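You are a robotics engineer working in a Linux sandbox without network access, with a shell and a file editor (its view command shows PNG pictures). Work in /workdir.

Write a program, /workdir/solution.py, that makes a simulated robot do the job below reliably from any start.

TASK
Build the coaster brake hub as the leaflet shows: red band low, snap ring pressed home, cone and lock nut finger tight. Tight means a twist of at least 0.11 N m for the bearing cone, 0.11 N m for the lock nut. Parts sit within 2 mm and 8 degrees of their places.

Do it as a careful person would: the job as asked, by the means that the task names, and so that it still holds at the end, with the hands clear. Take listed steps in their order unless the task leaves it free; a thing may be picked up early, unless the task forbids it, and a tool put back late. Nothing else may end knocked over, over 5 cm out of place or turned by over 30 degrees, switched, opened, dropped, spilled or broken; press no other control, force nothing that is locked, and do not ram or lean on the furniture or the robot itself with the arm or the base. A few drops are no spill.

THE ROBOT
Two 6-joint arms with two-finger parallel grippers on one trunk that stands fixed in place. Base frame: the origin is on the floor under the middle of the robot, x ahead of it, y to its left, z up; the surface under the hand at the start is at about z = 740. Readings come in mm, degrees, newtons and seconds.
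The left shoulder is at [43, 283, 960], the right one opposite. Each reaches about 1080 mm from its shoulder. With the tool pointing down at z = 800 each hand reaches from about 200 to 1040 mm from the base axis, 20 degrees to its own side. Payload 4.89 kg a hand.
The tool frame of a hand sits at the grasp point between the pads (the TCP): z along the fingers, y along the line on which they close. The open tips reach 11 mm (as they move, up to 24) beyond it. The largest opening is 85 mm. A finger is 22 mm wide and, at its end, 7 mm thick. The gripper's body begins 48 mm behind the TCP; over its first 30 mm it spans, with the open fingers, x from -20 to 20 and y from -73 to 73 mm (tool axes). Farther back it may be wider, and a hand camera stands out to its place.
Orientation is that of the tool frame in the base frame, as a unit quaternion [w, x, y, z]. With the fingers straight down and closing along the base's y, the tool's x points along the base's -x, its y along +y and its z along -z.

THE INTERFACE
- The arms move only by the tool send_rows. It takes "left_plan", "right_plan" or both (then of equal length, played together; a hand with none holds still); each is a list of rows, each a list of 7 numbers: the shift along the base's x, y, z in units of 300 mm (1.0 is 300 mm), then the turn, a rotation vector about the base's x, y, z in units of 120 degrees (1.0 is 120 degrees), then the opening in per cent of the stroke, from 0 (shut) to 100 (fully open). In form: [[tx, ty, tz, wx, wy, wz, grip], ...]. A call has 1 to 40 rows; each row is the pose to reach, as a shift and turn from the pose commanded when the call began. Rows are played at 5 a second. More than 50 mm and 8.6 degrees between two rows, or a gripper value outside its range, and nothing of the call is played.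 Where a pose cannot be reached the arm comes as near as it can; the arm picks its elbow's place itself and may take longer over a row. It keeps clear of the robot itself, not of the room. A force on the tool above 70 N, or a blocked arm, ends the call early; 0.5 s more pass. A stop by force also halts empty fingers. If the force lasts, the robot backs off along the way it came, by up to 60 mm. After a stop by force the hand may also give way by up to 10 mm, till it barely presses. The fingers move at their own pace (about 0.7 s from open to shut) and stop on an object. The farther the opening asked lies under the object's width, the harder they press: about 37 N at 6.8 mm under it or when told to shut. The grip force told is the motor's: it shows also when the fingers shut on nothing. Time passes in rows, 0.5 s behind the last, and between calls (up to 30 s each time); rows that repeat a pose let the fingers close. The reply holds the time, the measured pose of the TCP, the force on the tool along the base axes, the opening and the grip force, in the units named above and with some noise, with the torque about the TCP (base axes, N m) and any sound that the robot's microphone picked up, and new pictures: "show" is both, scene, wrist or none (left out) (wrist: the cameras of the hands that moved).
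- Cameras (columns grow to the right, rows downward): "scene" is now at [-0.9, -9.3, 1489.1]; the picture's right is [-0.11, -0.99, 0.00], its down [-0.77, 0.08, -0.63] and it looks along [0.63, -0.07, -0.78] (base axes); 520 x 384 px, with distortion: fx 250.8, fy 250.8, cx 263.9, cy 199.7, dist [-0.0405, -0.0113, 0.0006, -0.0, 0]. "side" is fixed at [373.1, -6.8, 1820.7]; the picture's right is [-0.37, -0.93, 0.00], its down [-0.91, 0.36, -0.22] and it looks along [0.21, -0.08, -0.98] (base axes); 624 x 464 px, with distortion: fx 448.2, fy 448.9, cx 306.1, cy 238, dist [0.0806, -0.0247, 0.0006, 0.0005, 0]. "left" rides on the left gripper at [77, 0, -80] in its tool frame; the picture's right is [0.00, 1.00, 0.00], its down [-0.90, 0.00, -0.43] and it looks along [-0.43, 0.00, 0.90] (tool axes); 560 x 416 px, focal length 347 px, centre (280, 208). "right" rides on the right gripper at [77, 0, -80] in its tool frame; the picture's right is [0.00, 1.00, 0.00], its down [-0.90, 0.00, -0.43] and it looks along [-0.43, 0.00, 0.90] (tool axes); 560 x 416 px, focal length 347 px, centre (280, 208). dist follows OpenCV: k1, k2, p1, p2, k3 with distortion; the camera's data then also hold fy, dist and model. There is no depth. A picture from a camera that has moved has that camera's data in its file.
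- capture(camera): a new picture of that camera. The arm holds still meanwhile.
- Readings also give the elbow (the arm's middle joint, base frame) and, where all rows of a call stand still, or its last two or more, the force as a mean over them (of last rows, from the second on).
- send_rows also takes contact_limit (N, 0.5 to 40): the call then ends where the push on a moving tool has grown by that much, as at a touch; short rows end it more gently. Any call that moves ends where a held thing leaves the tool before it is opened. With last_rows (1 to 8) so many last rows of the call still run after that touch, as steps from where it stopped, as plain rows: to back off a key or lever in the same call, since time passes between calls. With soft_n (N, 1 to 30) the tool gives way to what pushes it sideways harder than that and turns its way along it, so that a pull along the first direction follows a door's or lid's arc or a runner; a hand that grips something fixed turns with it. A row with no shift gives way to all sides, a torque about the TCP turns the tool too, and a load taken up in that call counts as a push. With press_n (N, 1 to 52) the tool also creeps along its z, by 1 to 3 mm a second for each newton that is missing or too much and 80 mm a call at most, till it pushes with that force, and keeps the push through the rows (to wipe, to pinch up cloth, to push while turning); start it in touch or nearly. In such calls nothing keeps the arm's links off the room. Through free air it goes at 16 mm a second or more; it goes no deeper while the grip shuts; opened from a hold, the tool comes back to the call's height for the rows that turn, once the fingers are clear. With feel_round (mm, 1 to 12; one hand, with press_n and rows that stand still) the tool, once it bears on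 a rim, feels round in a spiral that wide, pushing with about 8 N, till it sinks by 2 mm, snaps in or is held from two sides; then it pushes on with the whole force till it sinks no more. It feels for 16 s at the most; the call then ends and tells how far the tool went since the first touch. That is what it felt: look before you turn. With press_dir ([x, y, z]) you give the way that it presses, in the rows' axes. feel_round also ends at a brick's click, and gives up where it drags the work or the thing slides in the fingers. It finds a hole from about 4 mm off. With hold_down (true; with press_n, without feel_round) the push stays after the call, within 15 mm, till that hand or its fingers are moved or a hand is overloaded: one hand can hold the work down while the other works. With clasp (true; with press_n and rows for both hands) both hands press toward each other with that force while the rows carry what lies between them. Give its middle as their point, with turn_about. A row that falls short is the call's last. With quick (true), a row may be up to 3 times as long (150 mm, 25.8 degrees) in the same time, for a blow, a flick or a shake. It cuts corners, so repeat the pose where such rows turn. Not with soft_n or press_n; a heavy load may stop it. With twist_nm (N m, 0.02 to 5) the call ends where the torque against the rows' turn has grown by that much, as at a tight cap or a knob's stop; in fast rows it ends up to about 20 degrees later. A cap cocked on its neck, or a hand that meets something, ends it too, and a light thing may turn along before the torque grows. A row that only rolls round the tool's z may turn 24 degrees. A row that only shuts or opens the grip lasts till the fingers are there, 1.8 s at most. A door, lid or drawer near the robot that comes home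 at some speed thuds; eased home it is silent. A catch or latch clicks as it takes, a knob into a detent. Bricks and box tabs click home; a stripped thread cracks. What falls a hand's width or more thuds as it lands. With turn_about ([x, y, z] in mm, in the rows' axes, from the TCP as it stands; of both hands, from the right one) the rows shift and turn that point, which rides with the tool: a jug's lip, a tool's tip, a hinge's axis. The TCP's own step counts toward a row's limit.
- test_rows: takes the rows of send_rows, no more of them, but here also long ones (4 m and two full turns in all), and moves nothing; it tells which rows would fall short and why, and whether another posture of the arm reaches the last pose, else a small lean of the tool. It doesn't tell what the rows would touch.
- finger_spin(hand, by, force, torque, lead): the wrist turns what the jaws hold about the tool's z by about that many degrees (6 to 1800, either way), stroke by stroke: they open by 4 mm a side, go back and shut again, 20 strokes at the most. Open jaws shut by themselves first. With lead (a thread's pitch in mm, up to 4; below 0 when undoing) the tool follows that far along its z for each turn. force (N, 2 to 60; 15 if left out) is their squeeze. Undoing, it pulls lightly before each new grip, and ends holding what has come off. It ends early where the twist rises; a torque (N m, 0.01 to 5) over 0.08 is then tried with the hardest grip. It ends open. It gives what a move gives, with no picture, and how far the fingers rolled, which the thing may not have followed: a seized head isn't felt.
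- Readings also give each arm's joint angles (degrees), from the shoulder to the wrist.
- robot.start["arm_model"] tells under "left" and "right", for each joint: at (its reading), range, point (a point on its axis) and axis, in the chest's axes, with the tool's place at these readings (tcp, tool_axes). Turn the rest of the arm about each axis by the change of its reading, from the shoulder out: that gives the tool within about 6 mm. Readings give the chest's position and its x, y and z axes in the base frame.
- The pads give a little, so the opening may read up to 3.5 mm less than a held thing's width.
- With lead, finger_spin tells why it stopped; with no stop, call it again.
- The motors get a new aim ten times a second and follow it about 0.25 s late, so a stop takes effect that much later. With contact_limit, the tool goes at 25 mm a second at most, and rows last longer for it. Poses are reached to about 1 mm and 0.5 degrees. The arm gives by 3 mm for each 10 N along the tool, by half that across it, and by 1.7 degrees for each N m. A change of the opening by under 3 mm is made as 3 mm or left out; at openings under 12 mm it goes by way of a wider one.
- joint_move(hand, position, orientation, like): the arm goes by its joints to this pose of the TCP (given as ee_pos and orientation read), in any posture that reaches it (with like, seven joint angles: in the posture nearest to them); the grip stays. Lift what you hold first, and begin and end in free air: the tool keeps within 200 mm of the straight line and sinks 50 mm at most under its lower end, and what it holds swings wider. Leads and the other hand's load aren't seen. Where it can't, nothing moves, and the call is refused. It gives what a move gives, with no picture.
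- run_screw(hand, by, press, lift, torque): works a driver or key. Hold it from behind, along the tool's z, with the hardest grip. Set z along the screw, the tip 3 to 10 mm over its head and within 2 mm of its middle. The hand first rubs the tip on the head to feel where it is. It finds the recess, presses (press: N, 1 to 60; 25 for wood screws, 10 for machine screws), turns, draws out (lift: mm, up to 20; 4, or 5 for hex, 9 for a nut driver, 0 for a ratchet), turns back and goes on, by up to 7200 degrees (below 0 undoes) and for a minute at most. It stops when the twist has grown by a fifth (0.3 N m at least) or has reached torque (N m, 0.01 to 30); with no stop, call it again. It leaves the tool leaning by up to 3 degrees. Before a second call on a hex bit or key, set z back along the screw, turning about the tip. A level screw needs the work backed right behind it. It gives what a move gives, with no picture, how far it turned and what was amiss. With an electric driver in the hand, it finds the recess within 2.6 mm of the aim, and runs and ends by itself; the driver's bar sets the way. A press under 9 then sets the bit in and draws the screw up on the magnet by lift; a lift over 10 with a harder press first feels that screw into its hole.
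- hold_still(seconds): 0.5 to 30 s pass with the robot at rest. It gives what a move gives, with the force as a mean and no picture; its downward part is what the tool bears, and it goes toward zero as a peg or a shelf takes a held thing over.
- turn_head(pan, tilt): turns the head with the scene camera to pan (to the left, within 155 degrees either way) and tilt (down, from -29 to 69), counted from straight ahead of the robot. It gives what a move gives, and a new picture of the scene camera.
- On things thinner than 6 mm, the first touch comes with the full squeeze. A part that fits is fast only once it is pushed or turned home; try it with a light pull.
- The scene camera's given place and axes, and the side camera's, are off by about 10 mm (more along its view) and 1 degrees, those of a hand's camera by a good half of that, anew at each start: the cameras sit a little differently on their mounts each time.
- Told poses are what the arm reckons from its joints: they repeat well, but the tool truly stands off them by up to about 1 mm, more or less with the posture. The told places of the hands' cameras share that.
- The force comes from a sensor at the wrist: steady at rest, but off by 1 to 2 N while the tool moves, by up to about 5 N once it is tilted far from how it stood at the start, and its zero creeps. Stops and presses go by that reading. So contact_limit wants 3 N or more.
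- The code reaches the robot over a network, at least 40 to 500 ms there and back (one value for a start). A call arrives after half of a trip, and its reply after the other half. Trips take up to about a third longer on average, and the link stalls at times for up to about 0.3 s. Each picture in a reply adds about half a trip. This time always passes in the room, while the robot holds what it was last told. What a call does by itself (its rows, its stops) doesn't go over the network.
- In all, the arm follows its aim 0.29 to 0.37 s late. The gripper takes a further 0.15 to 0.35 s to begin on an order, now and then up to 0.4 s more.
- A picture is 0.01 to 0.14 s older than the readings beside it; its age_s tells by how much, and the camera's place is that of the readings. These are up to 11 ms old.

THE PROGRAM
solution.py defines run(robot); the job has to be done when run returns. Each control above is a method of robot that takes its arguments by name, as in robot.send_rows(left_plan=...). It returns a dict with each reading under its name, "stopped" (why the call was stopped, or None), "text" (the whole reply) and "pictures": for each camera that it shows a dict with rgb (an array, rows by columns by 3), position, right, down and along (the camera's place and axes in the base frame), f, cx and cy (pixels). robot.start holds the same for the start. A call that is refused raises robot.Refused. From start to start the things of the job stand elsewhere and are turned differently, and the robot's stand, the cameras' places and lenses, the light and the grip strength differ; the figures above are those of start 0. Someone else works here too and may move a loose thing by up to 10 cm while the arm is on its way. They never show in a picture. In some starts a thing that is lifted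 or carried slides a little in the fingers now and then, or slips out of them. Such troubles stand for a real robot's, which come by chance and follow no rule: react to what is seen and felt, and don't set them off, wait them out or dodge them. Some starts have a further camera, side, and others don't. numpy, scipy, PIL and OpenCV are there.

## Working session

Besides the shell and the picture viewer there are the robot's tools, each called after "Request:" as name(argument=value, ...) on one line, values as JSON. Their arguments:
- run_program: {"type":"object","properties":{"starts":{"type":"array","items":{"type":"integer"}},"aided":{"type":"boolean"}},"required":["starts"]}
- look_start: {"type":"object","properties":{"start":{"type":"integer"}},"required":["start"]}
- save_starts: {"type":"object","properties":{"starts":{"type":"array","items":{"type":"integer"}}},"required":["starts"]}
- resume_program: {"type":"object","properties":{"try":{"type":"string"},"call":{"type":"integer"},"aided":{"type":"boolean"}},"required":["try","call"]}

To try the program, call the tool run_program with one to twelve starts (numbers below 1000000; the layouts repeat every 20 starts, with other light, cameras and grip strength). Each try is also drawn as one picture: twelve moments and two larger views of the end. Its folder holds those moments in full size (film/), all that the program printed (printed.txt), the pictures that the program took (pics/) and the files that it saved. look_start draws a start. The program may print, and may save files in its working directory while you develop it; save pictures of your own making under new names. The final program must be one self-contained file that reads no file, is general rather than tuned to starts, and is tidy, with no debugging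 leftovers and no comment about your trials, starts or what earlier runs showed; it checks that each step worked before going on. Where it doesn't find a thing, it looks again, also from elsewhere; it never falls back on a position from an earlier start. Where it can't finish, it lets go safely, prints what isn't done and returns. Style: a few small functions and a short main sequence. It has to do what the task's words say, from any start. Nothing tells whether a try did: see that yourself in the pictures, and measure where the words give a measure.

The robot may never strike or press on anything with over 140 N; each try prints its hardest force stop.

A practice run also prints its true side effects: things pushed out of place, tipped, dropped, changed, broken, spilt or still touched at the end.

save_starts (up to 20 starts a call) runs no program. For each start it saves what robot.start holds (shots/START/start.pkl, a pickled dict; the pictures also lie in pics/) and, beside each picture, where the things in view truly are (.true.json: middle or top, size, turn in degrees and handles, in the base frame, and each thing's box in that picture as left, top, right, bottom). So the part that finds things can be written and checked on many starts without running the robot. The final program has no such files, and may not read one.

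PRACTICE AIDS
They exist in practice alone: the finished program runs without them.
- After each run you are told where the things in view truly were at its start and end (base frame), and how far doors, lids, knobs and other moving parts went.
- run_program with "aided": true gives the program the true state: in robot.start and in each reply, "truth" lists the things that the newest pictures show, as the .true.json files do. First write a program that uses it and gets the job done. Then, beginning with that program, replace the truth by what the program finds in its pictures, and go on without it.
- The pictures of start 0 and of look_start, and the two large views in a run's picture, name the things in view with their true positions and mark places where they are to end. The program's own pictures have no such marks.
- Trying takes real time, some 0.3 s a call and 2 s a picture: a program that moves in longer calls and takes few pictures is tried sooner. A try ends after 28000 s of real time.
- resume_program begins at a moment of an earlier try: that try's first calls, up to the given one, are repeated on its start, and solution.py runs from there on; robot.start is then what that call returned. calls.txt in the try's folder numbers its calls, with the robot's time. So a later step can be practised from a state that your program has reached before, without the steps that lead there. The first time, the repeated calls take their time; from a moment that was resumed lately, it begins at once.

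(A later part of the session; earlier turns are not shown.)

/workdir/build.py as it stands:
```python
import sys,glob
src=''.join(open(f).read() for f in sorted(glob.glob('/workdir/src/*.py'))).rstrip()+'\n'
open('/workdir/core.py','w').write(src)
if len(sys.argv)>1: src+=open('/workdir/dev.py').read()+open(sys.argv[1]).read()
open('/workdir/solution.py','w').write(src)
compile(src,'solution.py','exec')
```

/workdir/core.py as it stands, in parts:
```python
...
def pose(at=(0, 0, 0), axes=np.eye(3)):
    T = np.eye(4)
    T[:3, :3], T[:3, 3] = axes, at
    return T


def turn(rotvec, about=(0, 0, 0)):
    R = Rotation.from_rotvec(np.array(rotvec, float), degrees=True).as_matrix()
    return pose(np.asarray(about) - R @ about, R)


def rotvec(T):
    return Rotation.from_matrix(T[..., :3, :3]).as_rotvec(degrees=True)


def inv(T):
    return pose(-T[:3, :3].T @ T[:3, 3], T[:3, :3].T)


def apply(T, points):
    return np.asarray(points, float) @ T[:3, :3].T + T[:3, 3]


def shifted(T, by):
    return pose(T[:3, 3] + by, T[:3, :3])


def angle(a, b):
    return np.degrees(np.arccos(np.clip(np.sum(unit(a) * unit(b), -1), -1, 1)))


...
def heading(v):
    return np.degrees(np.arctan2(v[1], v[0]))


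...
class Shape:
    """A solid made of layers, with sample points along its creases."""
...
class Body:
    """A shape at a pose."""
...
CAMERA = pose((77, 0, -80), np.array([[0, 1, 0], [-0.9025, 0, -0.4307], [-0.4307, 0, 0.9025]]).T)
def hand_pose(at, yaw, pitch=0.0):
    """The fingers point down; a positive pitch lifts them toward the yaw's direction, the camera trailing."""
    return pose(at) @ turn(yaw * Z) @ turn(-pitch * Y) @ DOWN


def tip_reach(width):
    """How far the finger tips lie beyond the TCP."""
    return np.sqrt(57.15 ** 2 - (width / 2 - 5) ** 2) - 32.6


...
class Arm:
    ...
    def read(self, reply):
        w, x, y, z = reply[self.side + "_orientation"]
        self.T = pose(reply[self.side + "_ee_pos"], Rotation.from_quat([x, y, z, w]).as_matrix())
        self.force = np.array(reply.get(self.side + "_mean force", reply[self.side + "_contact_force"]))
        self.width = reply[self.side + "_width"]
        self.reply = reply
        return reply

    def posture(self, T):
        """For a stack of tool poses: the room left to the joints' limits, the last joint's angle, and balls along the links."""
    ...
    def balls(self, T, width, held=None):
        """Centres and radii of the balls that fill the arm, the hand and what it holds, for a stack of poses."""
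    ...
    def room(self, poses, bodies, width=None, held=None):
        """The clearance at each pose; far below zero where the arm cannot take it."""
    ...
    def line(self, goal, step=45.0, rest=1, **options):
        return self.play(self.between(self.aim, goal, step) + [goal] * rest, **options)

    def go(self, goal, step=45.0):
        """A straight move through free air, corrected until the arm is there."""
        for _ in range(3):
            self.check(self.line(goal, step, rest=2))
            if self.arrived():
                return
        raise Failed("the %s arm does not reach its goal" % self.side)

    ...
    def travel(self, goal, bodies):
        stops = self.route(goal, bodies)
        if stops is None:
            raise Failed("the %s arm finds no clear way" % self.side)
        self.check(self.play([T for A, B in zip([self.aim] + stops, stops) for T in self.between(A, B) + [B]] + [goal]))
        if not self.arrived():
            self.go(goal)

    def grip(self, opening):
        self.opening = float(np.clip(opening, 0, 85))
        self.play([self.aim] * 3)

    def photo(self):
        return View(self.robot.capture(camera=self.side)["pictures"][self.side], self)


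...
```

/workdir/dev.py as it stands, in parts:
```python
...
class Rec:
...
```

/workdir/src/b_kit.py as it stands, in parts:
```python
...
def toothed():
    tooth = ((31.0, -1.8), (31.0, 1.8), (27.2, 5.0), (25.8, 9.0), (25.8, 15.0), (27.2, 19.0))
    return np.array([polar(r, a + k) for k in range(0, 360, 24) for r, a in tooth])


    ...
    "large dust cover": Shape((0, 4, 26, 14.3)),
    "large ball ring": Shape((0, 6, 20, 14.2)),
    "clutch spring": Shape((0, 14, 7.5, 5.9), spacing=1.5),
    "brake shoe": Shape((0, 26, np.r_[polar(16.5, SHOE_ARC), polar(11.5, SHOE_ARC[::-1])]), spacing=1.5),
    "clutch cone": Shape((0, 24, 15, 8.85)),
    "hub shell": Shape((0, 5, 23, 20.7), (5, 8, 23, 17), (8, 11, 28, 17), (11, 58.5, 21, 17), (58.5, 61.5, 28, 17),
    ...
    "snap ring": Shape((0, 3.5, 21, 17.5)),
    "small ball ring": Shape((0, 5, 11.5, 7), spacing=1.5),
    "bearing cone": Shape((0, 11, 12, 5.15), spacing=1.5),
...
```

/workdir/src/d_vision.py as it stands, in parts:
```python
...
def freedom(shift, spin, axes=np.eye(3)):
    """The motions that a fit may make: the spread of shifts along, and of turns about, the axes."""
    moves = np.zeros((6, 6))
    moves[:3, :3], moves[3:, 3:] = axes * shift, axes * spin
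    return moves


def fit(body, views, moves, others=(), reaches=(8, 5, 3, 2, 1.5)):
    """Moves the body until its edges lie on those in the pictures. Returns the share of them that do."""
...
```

View /workdir/v/m.png

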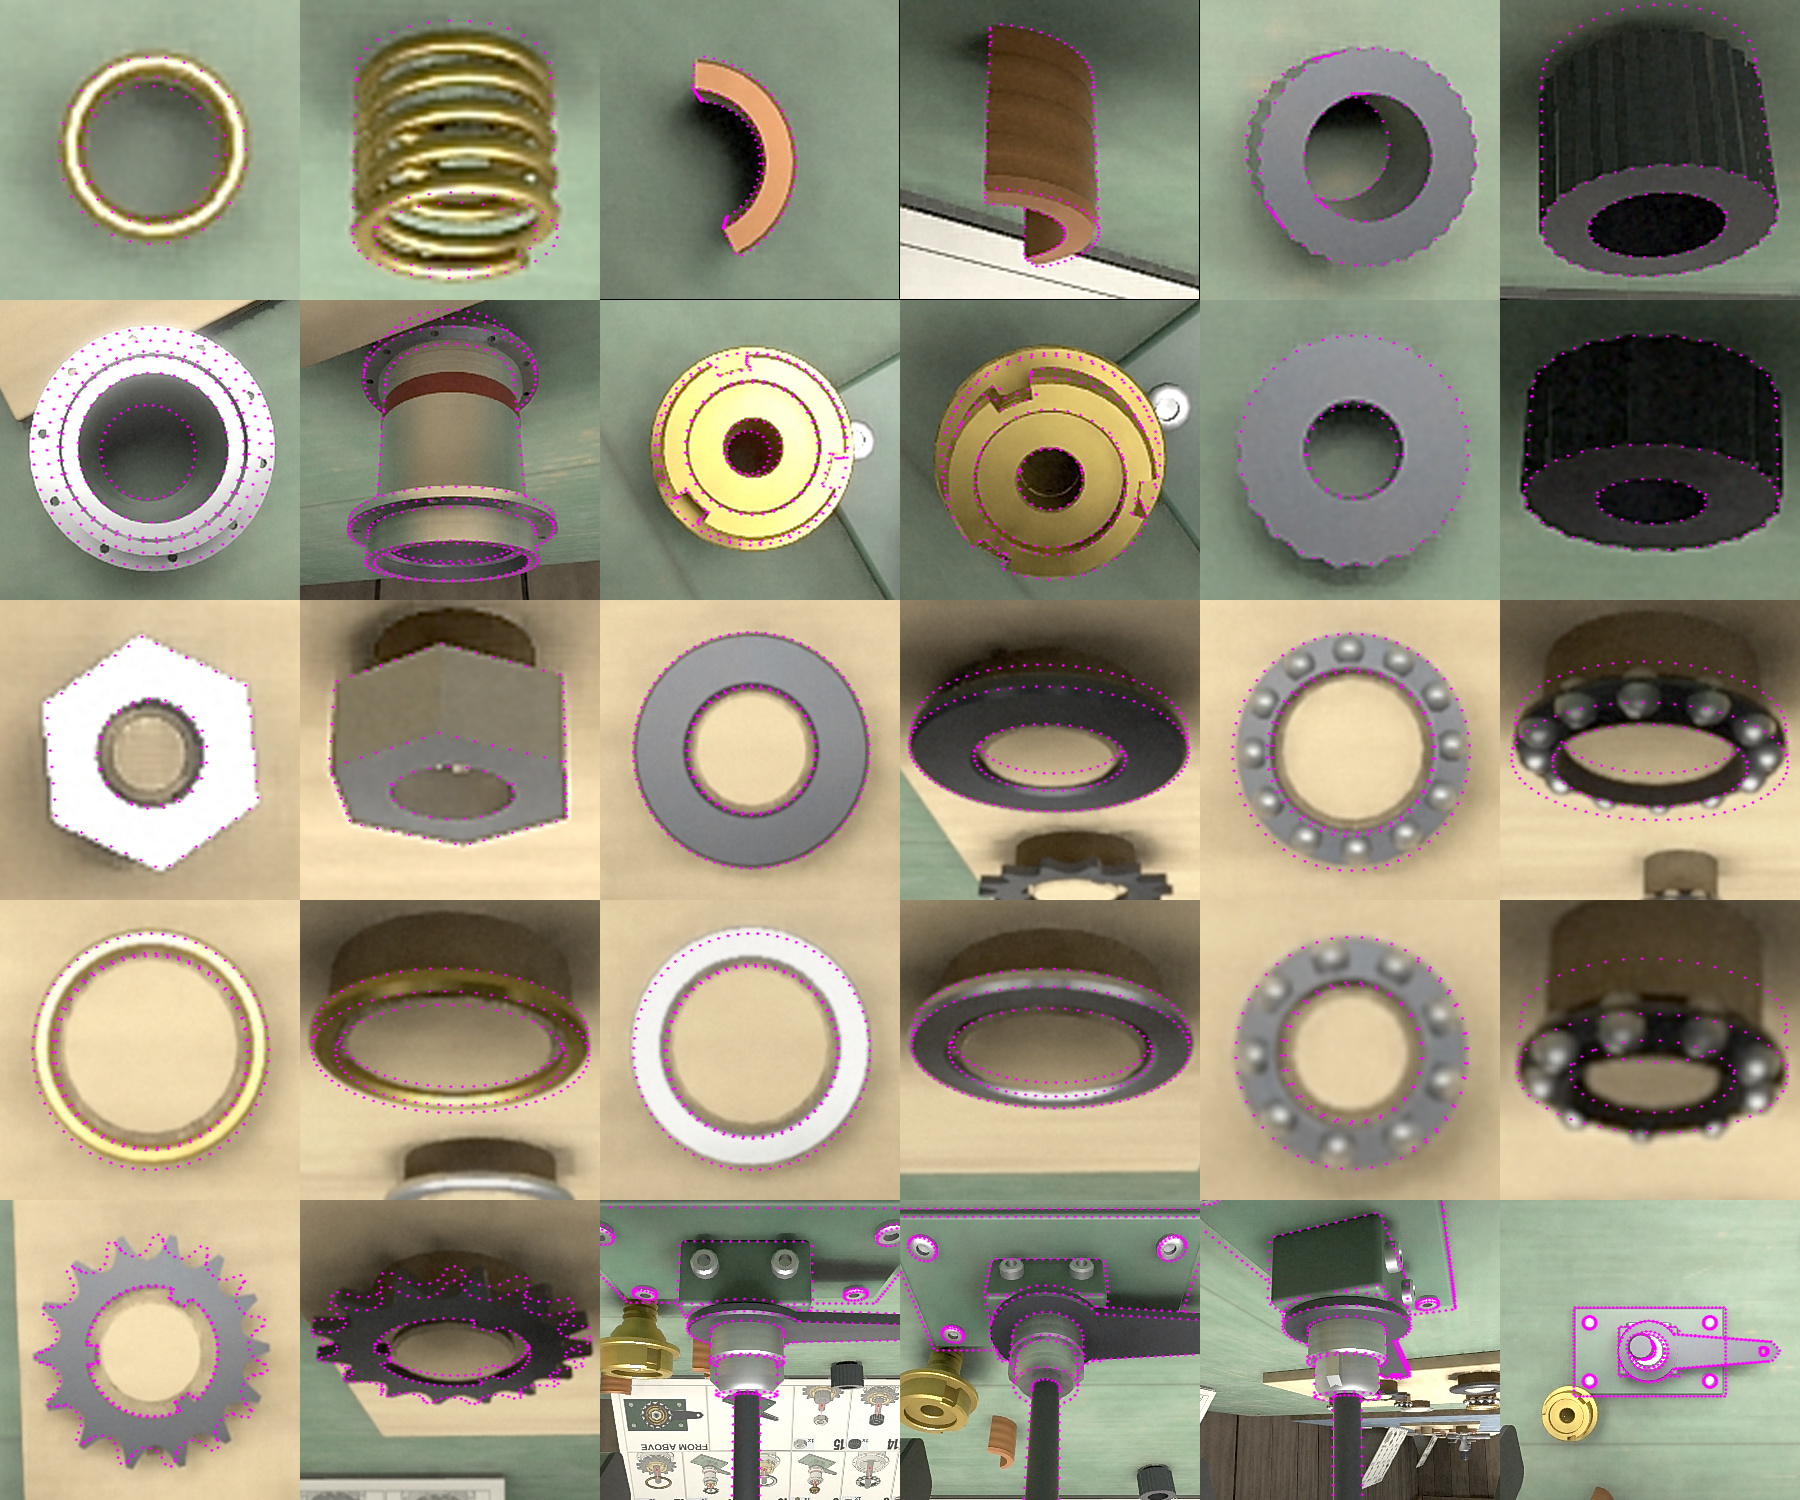

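```bash
cd /workdir; python3 - <<'E'
import re
s=open('src/b_kit.py').read()
s=s.replace("((31.0, -1.8), (31.0, 1.8), (27.2, 5.0), (25.8, 9.0), (25.8, 15.0), (27.2, 19.0))","((31.0, -1.6), (31.0, 1.6), (26.8, 5.4), (25.5, 10.0), (25.5, 15.7), (26.8, 20.3))").replace("range(0, 360, 24)","np.arange(14) * 360 / 14")
s=s.replace('Shape((0, 6, 20, 14.2))','Shape((0, 6, 15, 14), (2.4, 3.6, 19.8, 14))').replace('Shape((0, 5, 11.5, 7), spacing','Shape((0, 5, 7.8, 7), (2, 3, 11.5, 7), spacing')
s=s.replace('Shape((0, 24, 15, 8.85))','Shape((0, 4, 11.5, 8.85), (4, 24, 15, 8.85))')
open('src/b_kit.py','w').write(s)
E
cat > exp/common.py <<'E'
START0 = {'ldc':('large dust cover',[503,60,762],0),'lbr':('large ball ring',[499,150,762],0),'lbr2':('large ball ring',[669,151,762],0),'spring':('clutch spring',[462,-23,740],0),
 'shoe':('brake shoe',[788.5,-311,740],142),'shoe2':('brake shoe',[675.7,-205,740],100),'cl':('clutch cone',[755,-73,740],0),'shell':('hub shell',[734,-491,740],0),'driver':('driver',[596,-217,740],14),
 'sdc':('small dust cover',[586,238,762],0),'spr':('hub sprocket',[598,63,764],-88),'snap':('snap ring',[496,235,762],0),'sbr':('small ball ring',[589,153,762],0),'bc':('bearing cone',[745,-369,740],0),'nut':('lock nut',[495,-512,758],-23)}
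class Cloud:
    def __init__(s, arm):
        from scipy.spatial import cKDTree
        p, r = arm.balls(arm.aim[None], arm.opening); s.p, s.r = p[0], r; s.tree = cKDTree(s.p); s.middle = s.p.mean(0); s.shape = s; s.radius = 600
    def distance(s, pts):
        d, i = s.tree.query(pts, 4); return (d - s.r[i]).min(-1) - 15
def setup0(robot):
    L, R = Arm(robot, 'left'), Arm(robot, 'right')
    R.mount = np.array([-3.08, 2.64, 12.99, 0.047, 0.44, 0.082]); L.mount = np.array([5.14, -0.31, -0.59, -0.15, -0.08, -0.15])
    print('left', L.mount); print('right', R.mount)
    W = {k: Body(kind, pose(p) @ turn(yaw * Z)) for k, (kind, p, yaw) in START0.items()}
    W['fix'] = Body('fixture', pose([550.9, -161, 740]) @ turn(90 * Z))
    W['rb'] = Body('ring board', pose([582, 150, 740]) @ turn(-88 * Z)); W['pb'] = Body('parts board', pose([573, -437, 740]) @ turn(-83 * Z))
    W['leaf'] = Body('leaflet', pose([814, -124, 740]) @ turn(-1.3 * Z) @ turn(90 * X))
    return L, R, W
def view_pose(target, dist, yaw, pitch):
    T = hand_pose((0, 0, 0), yaw, pitch); C = T @ CAMERA
    return shifted(T, np.array(target) - C[:3, 2] * dist - C[:3, 3])
def look(arm, target, bodies, dist=150, n=2, pitches=(-25, -10, 5), base=0):
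    c = [view_pose(target, dist, y, p) for p in pitches for y in range(-120, 121, 30)]
    ok = [T for T, g in zip(c, arm.room(c, bodies)) if g > 12]
    out, dirs = [], []
    for k in range(n):
        cost = lambda T: np.linalg.norm(rotvec(T @ inv(arm.aim))) / 6 + (angle((T @ CAMERA)[:3, 2], -Z) if not dirs else -min(min(angle((T @ CAMERA)[:3, 2], d) for d in dirs), 30) * 1.5)
        T = min(ok, key=cost); dirs.append((T @ CAMERA)[:3, 2]); arm.travel(T, bodies); out.append(arm.photo())
    return out
def grasp_at(point, yaw, pitch, width, depth, side=0):
    return hand_pose(point, yaw, pitch) @ pose((-side, 0, depth - tip_reach(width)))
def settle(arm, goal, tol=0.25):
    for k in range(5):
        e = arm.T[:3, 3] - goal[:3, 3]
        if np.linalg.norm(e[:2]) < tol: break
        arm.line(shifted(arm.aim, -0.7 * e * [1, 1, 0]), rest=1)
    print('  settle', k, arm.T[:3, 3] - goal[:3, 3])
def truth_of(r, kind):
    return [(t['centre'], t['yaw'], t['tilt'], t['foot_top_z']) for t in r.get('truth') or [] if t['name'] == kind]
E
cat > exp/m1.py <<'E'
def run(robot):
    robot = Rec(robot); L, R, W = setup0(robot)
    L.go(hand_pose((400, 520, 1100), 0))
    fix = W['fix']
    V = look(R, fix.T[:3, 3] + 110 * Z, list(W.values()), 190, 3, (-20, 0, 15))
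    print(fit(fix, V, freedom([3, 3, 2], [.05, .05, 3])), fix.T[:3, 3])
    A = fix.T[:3, 3] * [1, 1, 0]
    for key, width, h, depth, side, seat in (('ldc', 52, 2, 4.5, 5, 772.5), ('lbr', 40, 3, 3.5, 6, 779.5), ('spring', 15, 9, 4.5, 5, 796), ('shoe', 32, 16, 6, 0, 784), ('shoe2', 32, 16, 6, 0, 784), ('cl', 30, 17, 4.5, 5, 807)):
        b = W[key]; rest = [v for k, v in W.items() if k != key]
        L.travel(hand_pose((400, 520, 1100), 0), list(W.values()))
        V = look(R, b.middle, list(W.values()))
        print(key, fit(b, V, freedom([3, 3, 1], [.01, .01, 10]), rest), b.T[:3, 3], heading(b.T[:3, 0]))
        if key.startswith('shoe'):
            c = apply(b.T, [4.2, 0, h]); y = heading(b.T[:3, 0])
            cands = [grasp_at(c, y + 180, 30, width, 4, 7), grasp_at(c, y, -30, width, 4, -7)]
            places = [pose(A + seat * Z) @ turn((0 if key == 'shoe' else 180) * Z)]
        else:
            c = apply(b.T, [0, 0, h])
            cands = [grasp_at(c, y, 28, width, depth, side) for y in range(-150, 151, 15)]
            places = None
        g = R.room(cands, rest, width + 14); print('  rooms', g)
        G = cands[np.argmax(np.minimum(g, 3) - np.abs(R.posture(np.array(cands))[1]) / 200)]
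        R.grip(width + 14)
        R.travel(shifted(G, 45 * Z), list(W.values())); R.go(G, 12); settle(R, G, 0.4); R.grip(0); R.grip(0); R.opening = width - 8
        held = Body(b.kind, inv(R.T) @ b.T); print('  width', R.width, 'held', held.T[:3, 3], R.force)
        R.photo()
        R.go(shifted(R.aim, 40 * Z), 10); R.held = held; R.opening = width - 8
        v = R.photo(); m = Body(b.kind, v.tool @ held.T); s = fit(m, [v], freedom([1.5, 1, 1.5], [.5, 2, .5], v.tool[:3, :3]))
        print('  in hand', s, (inv(v.tool) @ m.T)[:3, 3], rotvec(inv(v.tool) @ m.T @ inv(held.T)))
        if places is None:
            y0 = heading(-G[:3, 0]); places = [pose(A + seat * Z) @ turn((y - y0 + heading(b.T[:3, 0])) * Z) for y in (90, 75, 60)]
        goals = [P @ inv(held.T) for P in places]
        if not key.startswith('shoe'): goals = [shifted(T, 0) for T in goals]
        print('  place rooms', R.room(goals, rest, width + 6)); goal = goals[0]
        if key.startswith('shoe'):
            out = places[0][:3, 0]; pre = shifted(goal, out * 25 + 30 * Z)
        else:
            pre = shifted(goal, (901 - seat) * Z)
        R.travel(pre, rest)
        obs = rest + [Cloud(R)]
        def observe(z):
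            c = [view_pose(A + z * Z, d, y, p) for d in (170, 200, 240) for y in (-45, -60, -90, -30) for p in (55, 45)]
            R2 = R.aim; R.aim = goal; o = obs + [Cloud(R)]; R.aim = R2
            ok = [T for T, g in zip(c, L.room(c, o)) if g > 10]
            L.travel(ok[0], o)
        observe(860); L.photo(); R.photo(); observe(800)
        if key.startswith('shoe'):
            R.go(shifted(goal, out * 3 + 14 * Z), 10); R.go(shifted(goal, out * 0.3 + 4 * Z), 4); settle(R, shifted(goal, out * 0.3)); L.photo()
        else:
            settle(R, pre)
            print('  ', R.line(shifted(R.aim, -(901 - seat - 8) * Z), 5, contact_limit=5), R.T[:3, 3] - goal[:3, 3], R.force)
        print('  ', R.line(shifted(R.aim, -(R.aim[2, 3] - goal[2, 3] + (0 if key == 'lbr' else 3)) * Z), 1.5, contact_limit=4), R.T[:3, 3] - goal[:3, 3], R.force)
        L.photo()
        R.grip(width + 8); R.held = None
        L.photo()
        b.T = places[0]
        R.go(shifted(R.aim, -R.aim[:3, 2] * 30), 10); R.go(shifted(R.aim, 100 * Z))
        print('  truth', truth_of(robot.capture(camera='left'), b.kind))
E
cat exp/common.py exp/m1.py > exp/cur.py; python3 build.py exp/cur.py
```

```text
(no output)
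```

Request:
run_program(starts=[0], aided=true)

```text
start 0: the program crashed; ended at 221 s after 119 calls; force stops 0; side effects: none; picture: runs/009_start0/film.png
truly, at the start (base frame, mm): large dust cover middle [503.0, 60.0, 764.0], turned -88.0 degrees; large ball ring middle [499.0, 150.0, 765.0], turned -88.0 degrees; clutch spring middle [462.0, -23.0, 747.0], turned 69.0 degrees; brake shoe middle [674.0, -195.0, 753.0], turned 10.0 degrees; brake shoe middle [780.0, -304.0, 753.0], turned 52.0 degrees; clutch cone middle [755.0, -73.0, 752.0], turned -117.0 degrees; hub shell middle [734.0, -491.0, 775.0], turned -154.0 degrees; large ball ring middle [669.0, 151.0, 765.0], turned -88.0 degrees; driver middle [596.0, -217.0, 760.0], turned -105.0 degrees; small dust cover middle [586.0, 238.0, 763.0], turned -88.0 degrees; hub sprocket middle [598.0, 63.0, 765.0], turned -88.0 degrees; small ball ring middle [589.0, 153.0, 764.0], turned -88.0 degrees; snap ring middle [496.0, 235.0, 764.0], turned -88.0 degrees; bearing cone middle [745.0, -369.0, 745.0], turned -168.0 degrees; lock nut middle [495.0, -512.0, 762.0], turned -83.0 degrees; ring board middle [582.0, 150.0, 753.0], turned -88.0 degrees
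truly, at the end (base frame, mm): large dust cover middle [551.0, -160.0, 776.0], turned -27.0 degrees; large ball ring middle [550.0, -160.0, 781.0], turned -44.0 degrees; clutch spring middle [550.0, -161.0, 803.0], turned 136.0 degrees; brake shoe middle [674.0, -195.0, 753.0], turned 10.0 degrees; brake shoe middle [731.0, -223.0, 753.0], turned 61.0 degrees; clutch cone middle [755.0, -73.0, 752.0], turned -117.0 degrees; hub shell middle [734.0, -491.0, 775.0], turned -154.0 degrees; large ball ring middle [669.0, 151.0, 765.0], turned -88.0 degrees; driver middle [596.0, -217.0, 760.0], turned -105.0 degrees; small dust cover middle [586.0, 238.0, 763.0], turned -88.0 degrees; hub sprocket middle [598.0, 63.0, 765.0], turned -88.0 degrees; small ball ring middle [589.0, 153.0, 764.0], turned -88.0 degrees; snap ring middle [496.0, 235.0, 764.0], turned -88.0 degrees; bearing cone middle [745.0, -369.0, 745.0], turned -168.0 degrees; lock nut middle [495.0, -512.0, 762.0], turned -83.0 degrees; leaflet middle [912.0, -120.0, 873.0], turned -91.0 degrees
e on the tool changed by as much as was asked; the commanded pose now lies on the row's line, as far along as the tool got [ 0.73 -0.01 10.23] [-1.3  0.3  0.8]
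  truth [([551.0, -160.0, 776.0], -27.0, 0, [774.0, 778.0])]
lbr 0.6512094316878609 [500.01 148.71 761.91] -0.4493811231640849
  rooms [-99.   -99.    10.01  10.01  10.01  10.01  10.01  10.01  10.01  10.01  10.01  10.01  10.01  10.01  10.01  10.01  10.01  10.01  10.01  10.01  10.01]
  settle 4 [-0.03  0.37 -0.15]
  width 39.6 held [ 7.52 -0.26 21.46] [-0.02 -0.47  0.11]
  in hand 0.5851078961454871 [ 6.97 -0.45 21.53] [ 0.01  0.02 -0.01]
  place rooms [1.6 1.6 1.6]
  settle 4 [ 0.29 -0.04  0.01]
   None [0.19 0.36 8.21] [-0.7  0.9  0.7]
   None [0.29 0.36 1.21] [-0.8  0.8  3.4]
  truth [([550.0, -160.0, 781.0], -44.0, 0, [778.0, 784.0]), ([669.0, 151.0, 765.0], -88.0, 0, [762.0, 768.0])]
spring 0.5103699980725812 [463.46 -23.13 739.99] -0.9442345142072215
  rooms [-99.   -99.     3.26   3.26   3.26   3.26   3.26   3.26   3.26   3.26   3.26   3.26   3.26   3.26   3.26   3.26   3.26   3.26   3.26   3.26   3.26]
  settle 0 [-0.05 -0.18 -0.29]
  width 16.0 held [ 9.05  0.05 27.82] [ 0.39 -0.43  0.7 ]
  in hand 0.6188195959611671 [ 8.96 -0.45 28.65] [ 0.03  0.94 -0.02]
  place rooms [1.53 1.55 1.55]
  settle 4 [-0.42  0.27 -0.11]
   stopped in row 3 (right hand): the force on the tool changed by as much as was asked; the commanded pose now lies on the row's line, as far along as the tool got [-0.32 -0.23 99.59] [-1.2  0.1  0.6]
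   stopped in row 4 (right hand): the force on the tool changed by as much as was asked; the commanded pose now lies on the row's line, as far along as the tool got [-0.22  0.47 98.39] [-1.   0.6 -0.2]
  truth [([550.0, -161.0, 803.0], 136.0, 0, [796.0, 810.0])]
shoe 0.0 [ 788.5 -311.   740. ] 142.0
  rooms [6.22 6.22]
  settle 0 [ 0.11  0.15 -0.47]
  width 0.0 held [11.23 -0.24 35.11] [ 1.13 -0.9  -0.29]
  in hand 0.05986455840826181 [11.08 -0.38 34.97] [-0.01  0.04  0.01]
  place rooms [-99.]
Traceback (most recent call last):
  File "solution.py", line 648, in run
    R.travel(pre, rest)
    ~~~~~~~~^^^^^^^^^^^
  File "solution.py", line 394, in travel
    raise Failed("the %s arm finds no clear way" % self.side)
<run_path>.Failed: the right arm finds no clear way
```

```bash
cd /workdir && ls && cat src/a_geometry.py src/b_kit.py
```

```text
ba0.py
build.py
cal0_right.npy
core.py
dev.py
exp
geo.py
lib0.py
mont.py
off.py
pics
pk.py
runs
shots
solution.py
src
start0
t1.py
v
"""Builds the coaster brake hub of the leaflet. Lengths are in mm, angles in degrees, poses are 4 x 4 matrices."""
import itertools

import cv2
import numpy as np
from scipy.optimize import least_squares
from scipy.spatial.transform import Rotation

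TABLE = 740.0
X, Y, Z = np.eye(3)


class Failed(Exception):
    """A step did not work."""


# ---------------------------------------------------------------- geometry

def unit(v):
    return v / (np.linalg.norm(v, axis=-1, keepdims=True) + 1e-12)


def pose(at=(0, 0, 0), axes=np.eye(3)):
    T = np.eye(4)
    T[:3, :3], T[:3, 3] = axes, at
    return T


def turn(rotvec, about=(0, 0, 0)):
    R = Rotation.from_rotvec(np.array(rotvec, float), degrees=True).as_matrix()
    return pose(np.asarray(about) - R @ about, R)


def rotvec(T):
    return Rotation.from_matrix(T[..., :3, :3]).as_rotvec(degrees=True)


def inv(T):
    return pose(-T[:3, :3].T @ T[:3, 3], T[:3, :3].T)


def apply(T, points):
    return np.asarray(points, float) @ T[:3, :3].T + T[:3, 3]


def shifted(T, by):
    return pose(T[:3, 3] + by, T[:3, :3])


def angle(a, b):
    return np.degrees(np.arccos(np.clip(np.sum(unit(a) * unit(b), -1), -1, 1)))


def swing(a, b):
    """The smallest turn that takes direction a to direction b."""
    axis = np.cross(a, b)
    return turn(unit(axis if axis.any() else np.cross(a, [0.6, 0.8, 0.1])) * angle(a, b))


def heading(v):
    return np.degrees(np.arctan2(v[1], v[0]))


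def wrap(degrees, period=360):
    return (degrees + period / 2) % period - period / 2


def polar(radius, degrees):
    a = np.radians(degrees)
    return np.stack([radius * np.cos(a), radius * np.sin(a)], -1)


def circle(radius, at=(0, 0)):
    return polar(radius, np.arange(0, 360, 6.0)) + at


def rectangle(x0, x1, y0, y1):
    return np.array([[x0, y0], [x1, y0], [x1, y1], [x0, y1]], float)


class Layer:
    """An outline (anticlockwise, or a radius) with an optional hole, drawn up from z0 to z1."""

    def __init__(self, z0, z1, outline, hole=None):
        self.z0, self.z1 = z0, z1
        self.loops = [circle(o) if np.isscalar(o) else np.array(o, float) for o in (outline, hole) if o is not None]
        self.loops[1:] = [loop[::-1] for loop in self.loops[1:]]
        self.low, high = self.loops[0].min(0) - 2, self.loops[0].max(0) + 2
        self.cell = max(0.15, (high - self.low).max() / 500)
        mask = np.zeros(np.ceil((high - self.low) / self.cell).astype(int)[::-1] + 1, np.uint8)
        cv2.fillPoly(mask, [np.int32((loop - self.low) / self.cell * 16) for loop in self.loops], 1, shift=4)
        outside, inside = (cv2.distanceTransform(m, cv2.DIST_L2, cv2.DIST_MASK_PRECISE) for m in (1 - mask, mask))
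        self.field = (outside - np.maximum(inside - 1, 0)) * self.cell

    def distance(self, p):
        u, v = (p[..., 0] - self.low[0]) / self.cell, (p[..., 1] - self.low[1]) / self.cell
        i, j = np.clip(u, 0, self.field.shape[1] - 1), np.clip(v, 0, self.field.shape[0] - 1)
        flat = self.field[(j + 0.5).astype(int), (i + 0.5).astype(int)]
        beyond = np.hypot(u - i, v - j) * self.cell
        flat = np.where(beyond > 0, np.hypot(beyond + 2, np.maximum(flat - 2, 0)), flat)
        tall = np.maximum(self.z0 - p[..., 2], p[..., 2] - self.z1)
        return np.hypot(np.maximum(flat, 0), np.maximum(tall, 0)) + np.minimum(np.maximum(flat, tall), 0)


class Shape:
    """A solid made of layers, with sample points along its creases."""

    def __init__(self, *layers, spacing=2.0):
        self.layers, self.spacing = [Layer(*layer) for layer in layers], spacing
        points, tangents = [], []
        for layer in self.layers:
            for loop, z in itertools.product(layer.loops, (layer.z0, layer.z1)):
                p, t = self.along(loop, z)
                out = np.cross(t, Z)
                solid = sum(self.distance(p + 0.45 * (a * out + b * Z)) < 0 for a in (-1, 1) for b in (-1, 1))
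                points.append(p[solid % 2 == 1])
                tangents.append(t[solid % 2 == 1])
        self.points, self.tangents = np.concatenate(points), np.concatenate(tangents)
        self.low, self.high = self.points.min(0), self.points.max(0)
        self.middle = (self.low + self.high) / 2
        self.radius = np.linalg.norm(self.points - self.middle, axis=1).max()

    def along(self, loop, z):
        closed = np.c_[np.r_[loop, loop[:1]], np.full(len(loop) + 1, z)]
        steps = np.diff(closed, axis=0)
        ends = np.r_[0, np.cumsum(np.linalg.norm(steps, axis=1))]
        count = max(20, int(ends[-1] / self.spacing))
        s = (np.arange(count) + 0.5) * ends[-1] / count
        k, t = np.searchsorted(ends, s) - 1, unit(steps)
        return closed[k] + t[k] * (s - ends[k])[:, None], t[k]

    def distance(self, p):
        return np.minimum.reduce([layer.distance(p) for layer in self.layers])

    def edges(self, eye):
        """Points and tangents of the creases, and of the walls' outlines as seen from the eye."""
        points, tangents = [self.points], [self.tangents]
        for layer in self.layers:
            count = max(1, int((layer.z1 - layer.z0) / self.spacing))
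            heights = layer.z0 + (np.arange(count) + 0.5) * (layer.z1 - layer.z0) / count
            for loop in layer.loops:
                step, to_eye = np.roll(loop, -1, 0) - loop, eye[:2] - loop
                facing = step[:, 1] * to_eye[:, 0] > step[:, 0] * to_eye[:, 1]
                for corner in loop[facing != np.roll(facing, 1)]:
                    points.append(np.c_[np.tile(corner, (count, 1)), heights])
                    tangents.append(np.tile(Z, (count, 1)))
        return np.concatenate(points), np.concatenate(tangents)


class Body:
    """A shape at a pose."""

    def __init__(self, kind, T, shape=None):
        self.kind, self.T, self.shape = kind, T, shape or SHAPES[kind]

    @property
    def middle(self):
        return apply(self.T, self.shape.middle)

    def distance(self, points):
        return self.shape.distance(apply(inv(self.T), points))

    def hides(self, points, eye):
        """Which of the points this body hides from the eye."""
        start = apply(inv(self.T), points)
        ray = apply(inv(self.T), eye) - start
        length = np.linalg.norm(ray, axis=1)
        ray = ray / length[:, None] + 1e-9
        a, b = (self.shape.low - start) / ray, (self.shape.high - start) / ray
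        first, last = np.maximum(np.minimum(a, b).max(1), 0.6), np.minimum(np.maximum(a, b).min(1), length)
        hit = last > first
        if hit.any():
            t = first[hit, None] + (last - first)[hit, None] * np.linspace(0, 1, 32) ** 1.3
            hit[hit] = self.shape.distance(start[hit, None] + ray[hit, None] * t[..., None]).min(1) < -0.25
        return hit


# ---------------------------------------------------------------- the kit

def notched(radius, depth, width):
    """A round outline that steps in by depth at three places."""
    half, inner = (np.degrees(np.arcsin(width / 2 / r)) for r in (radius, radius - depth))
    return np.concatenate([np.r_[polar(radius - depth, np.array([a - inner, a + inner])),
                                 polar(radius, np.linspace(a + half, a + 120 - half, 18))] for a in (0, 120, 240)])


def toothed():
    tooth = ((31.0, -1.6), (31.0, 1.6), (26.8, 5.4), (25.5, 10.0), (25.5, 15.7), (26.8, 20.3))
    return np.array([polar(r, a + k) for k in np.arange(14) * 360 / 14 for r, a in tooth])


SHOE_ARC = np.linspace(-75, 75, 26)
ARM_OUTLINE = [(15, -12.7), (88, -7), (94, 0), (88, 7), (15, 12.7)]
SHAPES = {
    "fixture": Shape((0, 6, rectangle(-60, 60, -35, 35)), (6, 28, rectangle(-22, 22, -18, 18)), (28, 32, 22),
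                     (28, 32, ARM_OUTLINE, circle(3, (82.5, 0))), (32, 43.5, 13.5), (43.5, 55.5, 11), (55.5, 155.3, 4.75),
                     *[(6, 7.5, circle(5, (x, y))) for x in (-47.5, 47.5) for y in (-23, 23)], spacing=3),
    "ring board": Shape((0, 12, rectangle(-127.5, 127.5, -122.5, 122.5)), spacing=8),
    "parts board": Shape((0, 12, rectangle(-110, 110, -122.5, 122.5)), spacing=8),
    "leaflet": Shape((-210, 210, [(0, 0), (165, 0), (152, 264)]), spacing=10),
    "large dust cover": Shape((0, 4, 26, 14.3)),
    "large ball ring": Shape((0, 6, 15, 14), (2.4, 3.6, 19.8, 14)),
    "clutch spring": Shape((0, 14, 7.5, 5.9), spacing=1.5),
    "brake shoe": Shape((0, 26, np.r_[polar(16.5, SHOE_ARC), polar(11.5, SHOE_ARC[::-1])]), spacing=1.5),
    "clutch cone": Shape((0, 4, 11.5, 8.85), (4, 24, 15, 8.85)),
    "hub shell": Shape((0, 5, 23, 20.7), (5, 8, 23, 17), (8, 11, 28, 17), (11, 58.5, 21, 17), (58.5, 61.5, 28, 17),
                       (61.5, 64.5, 23, 17), (64.5, 69.5, 23, 20.7), spacing=3),
    "driver": Shape((0, 22, 8, 5.3), (22, 28, 13.5, 5.3), (28, 31, 19, 5.3), (31, 37, notched(17, 2.6, 6), 5.3),
                    (37, 40, notched(17, 2.6, 6), 12.3)),
    "small dust cover": Shape((0, 3, 24, 17.7)),
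    "hub sprocket": Shape((0, 3, toothed(), notched(17.6, 2.6, 5))),
    "snap ring": Shape((0, 3.5, 21, 17.5)),
    "small ball ring": Shape((0, 5, 7.8, 7), (2, 3, 11.5, 7), spacing=1.5),
    "bearing cone": Shape((0, 11, 12, 5.15), spacing=1.5),
    "lock nut": Shape((0, 8, polar(10.97, np.arange(30, 390, 60.0)), 5.15), spacing=1.5),
}
```

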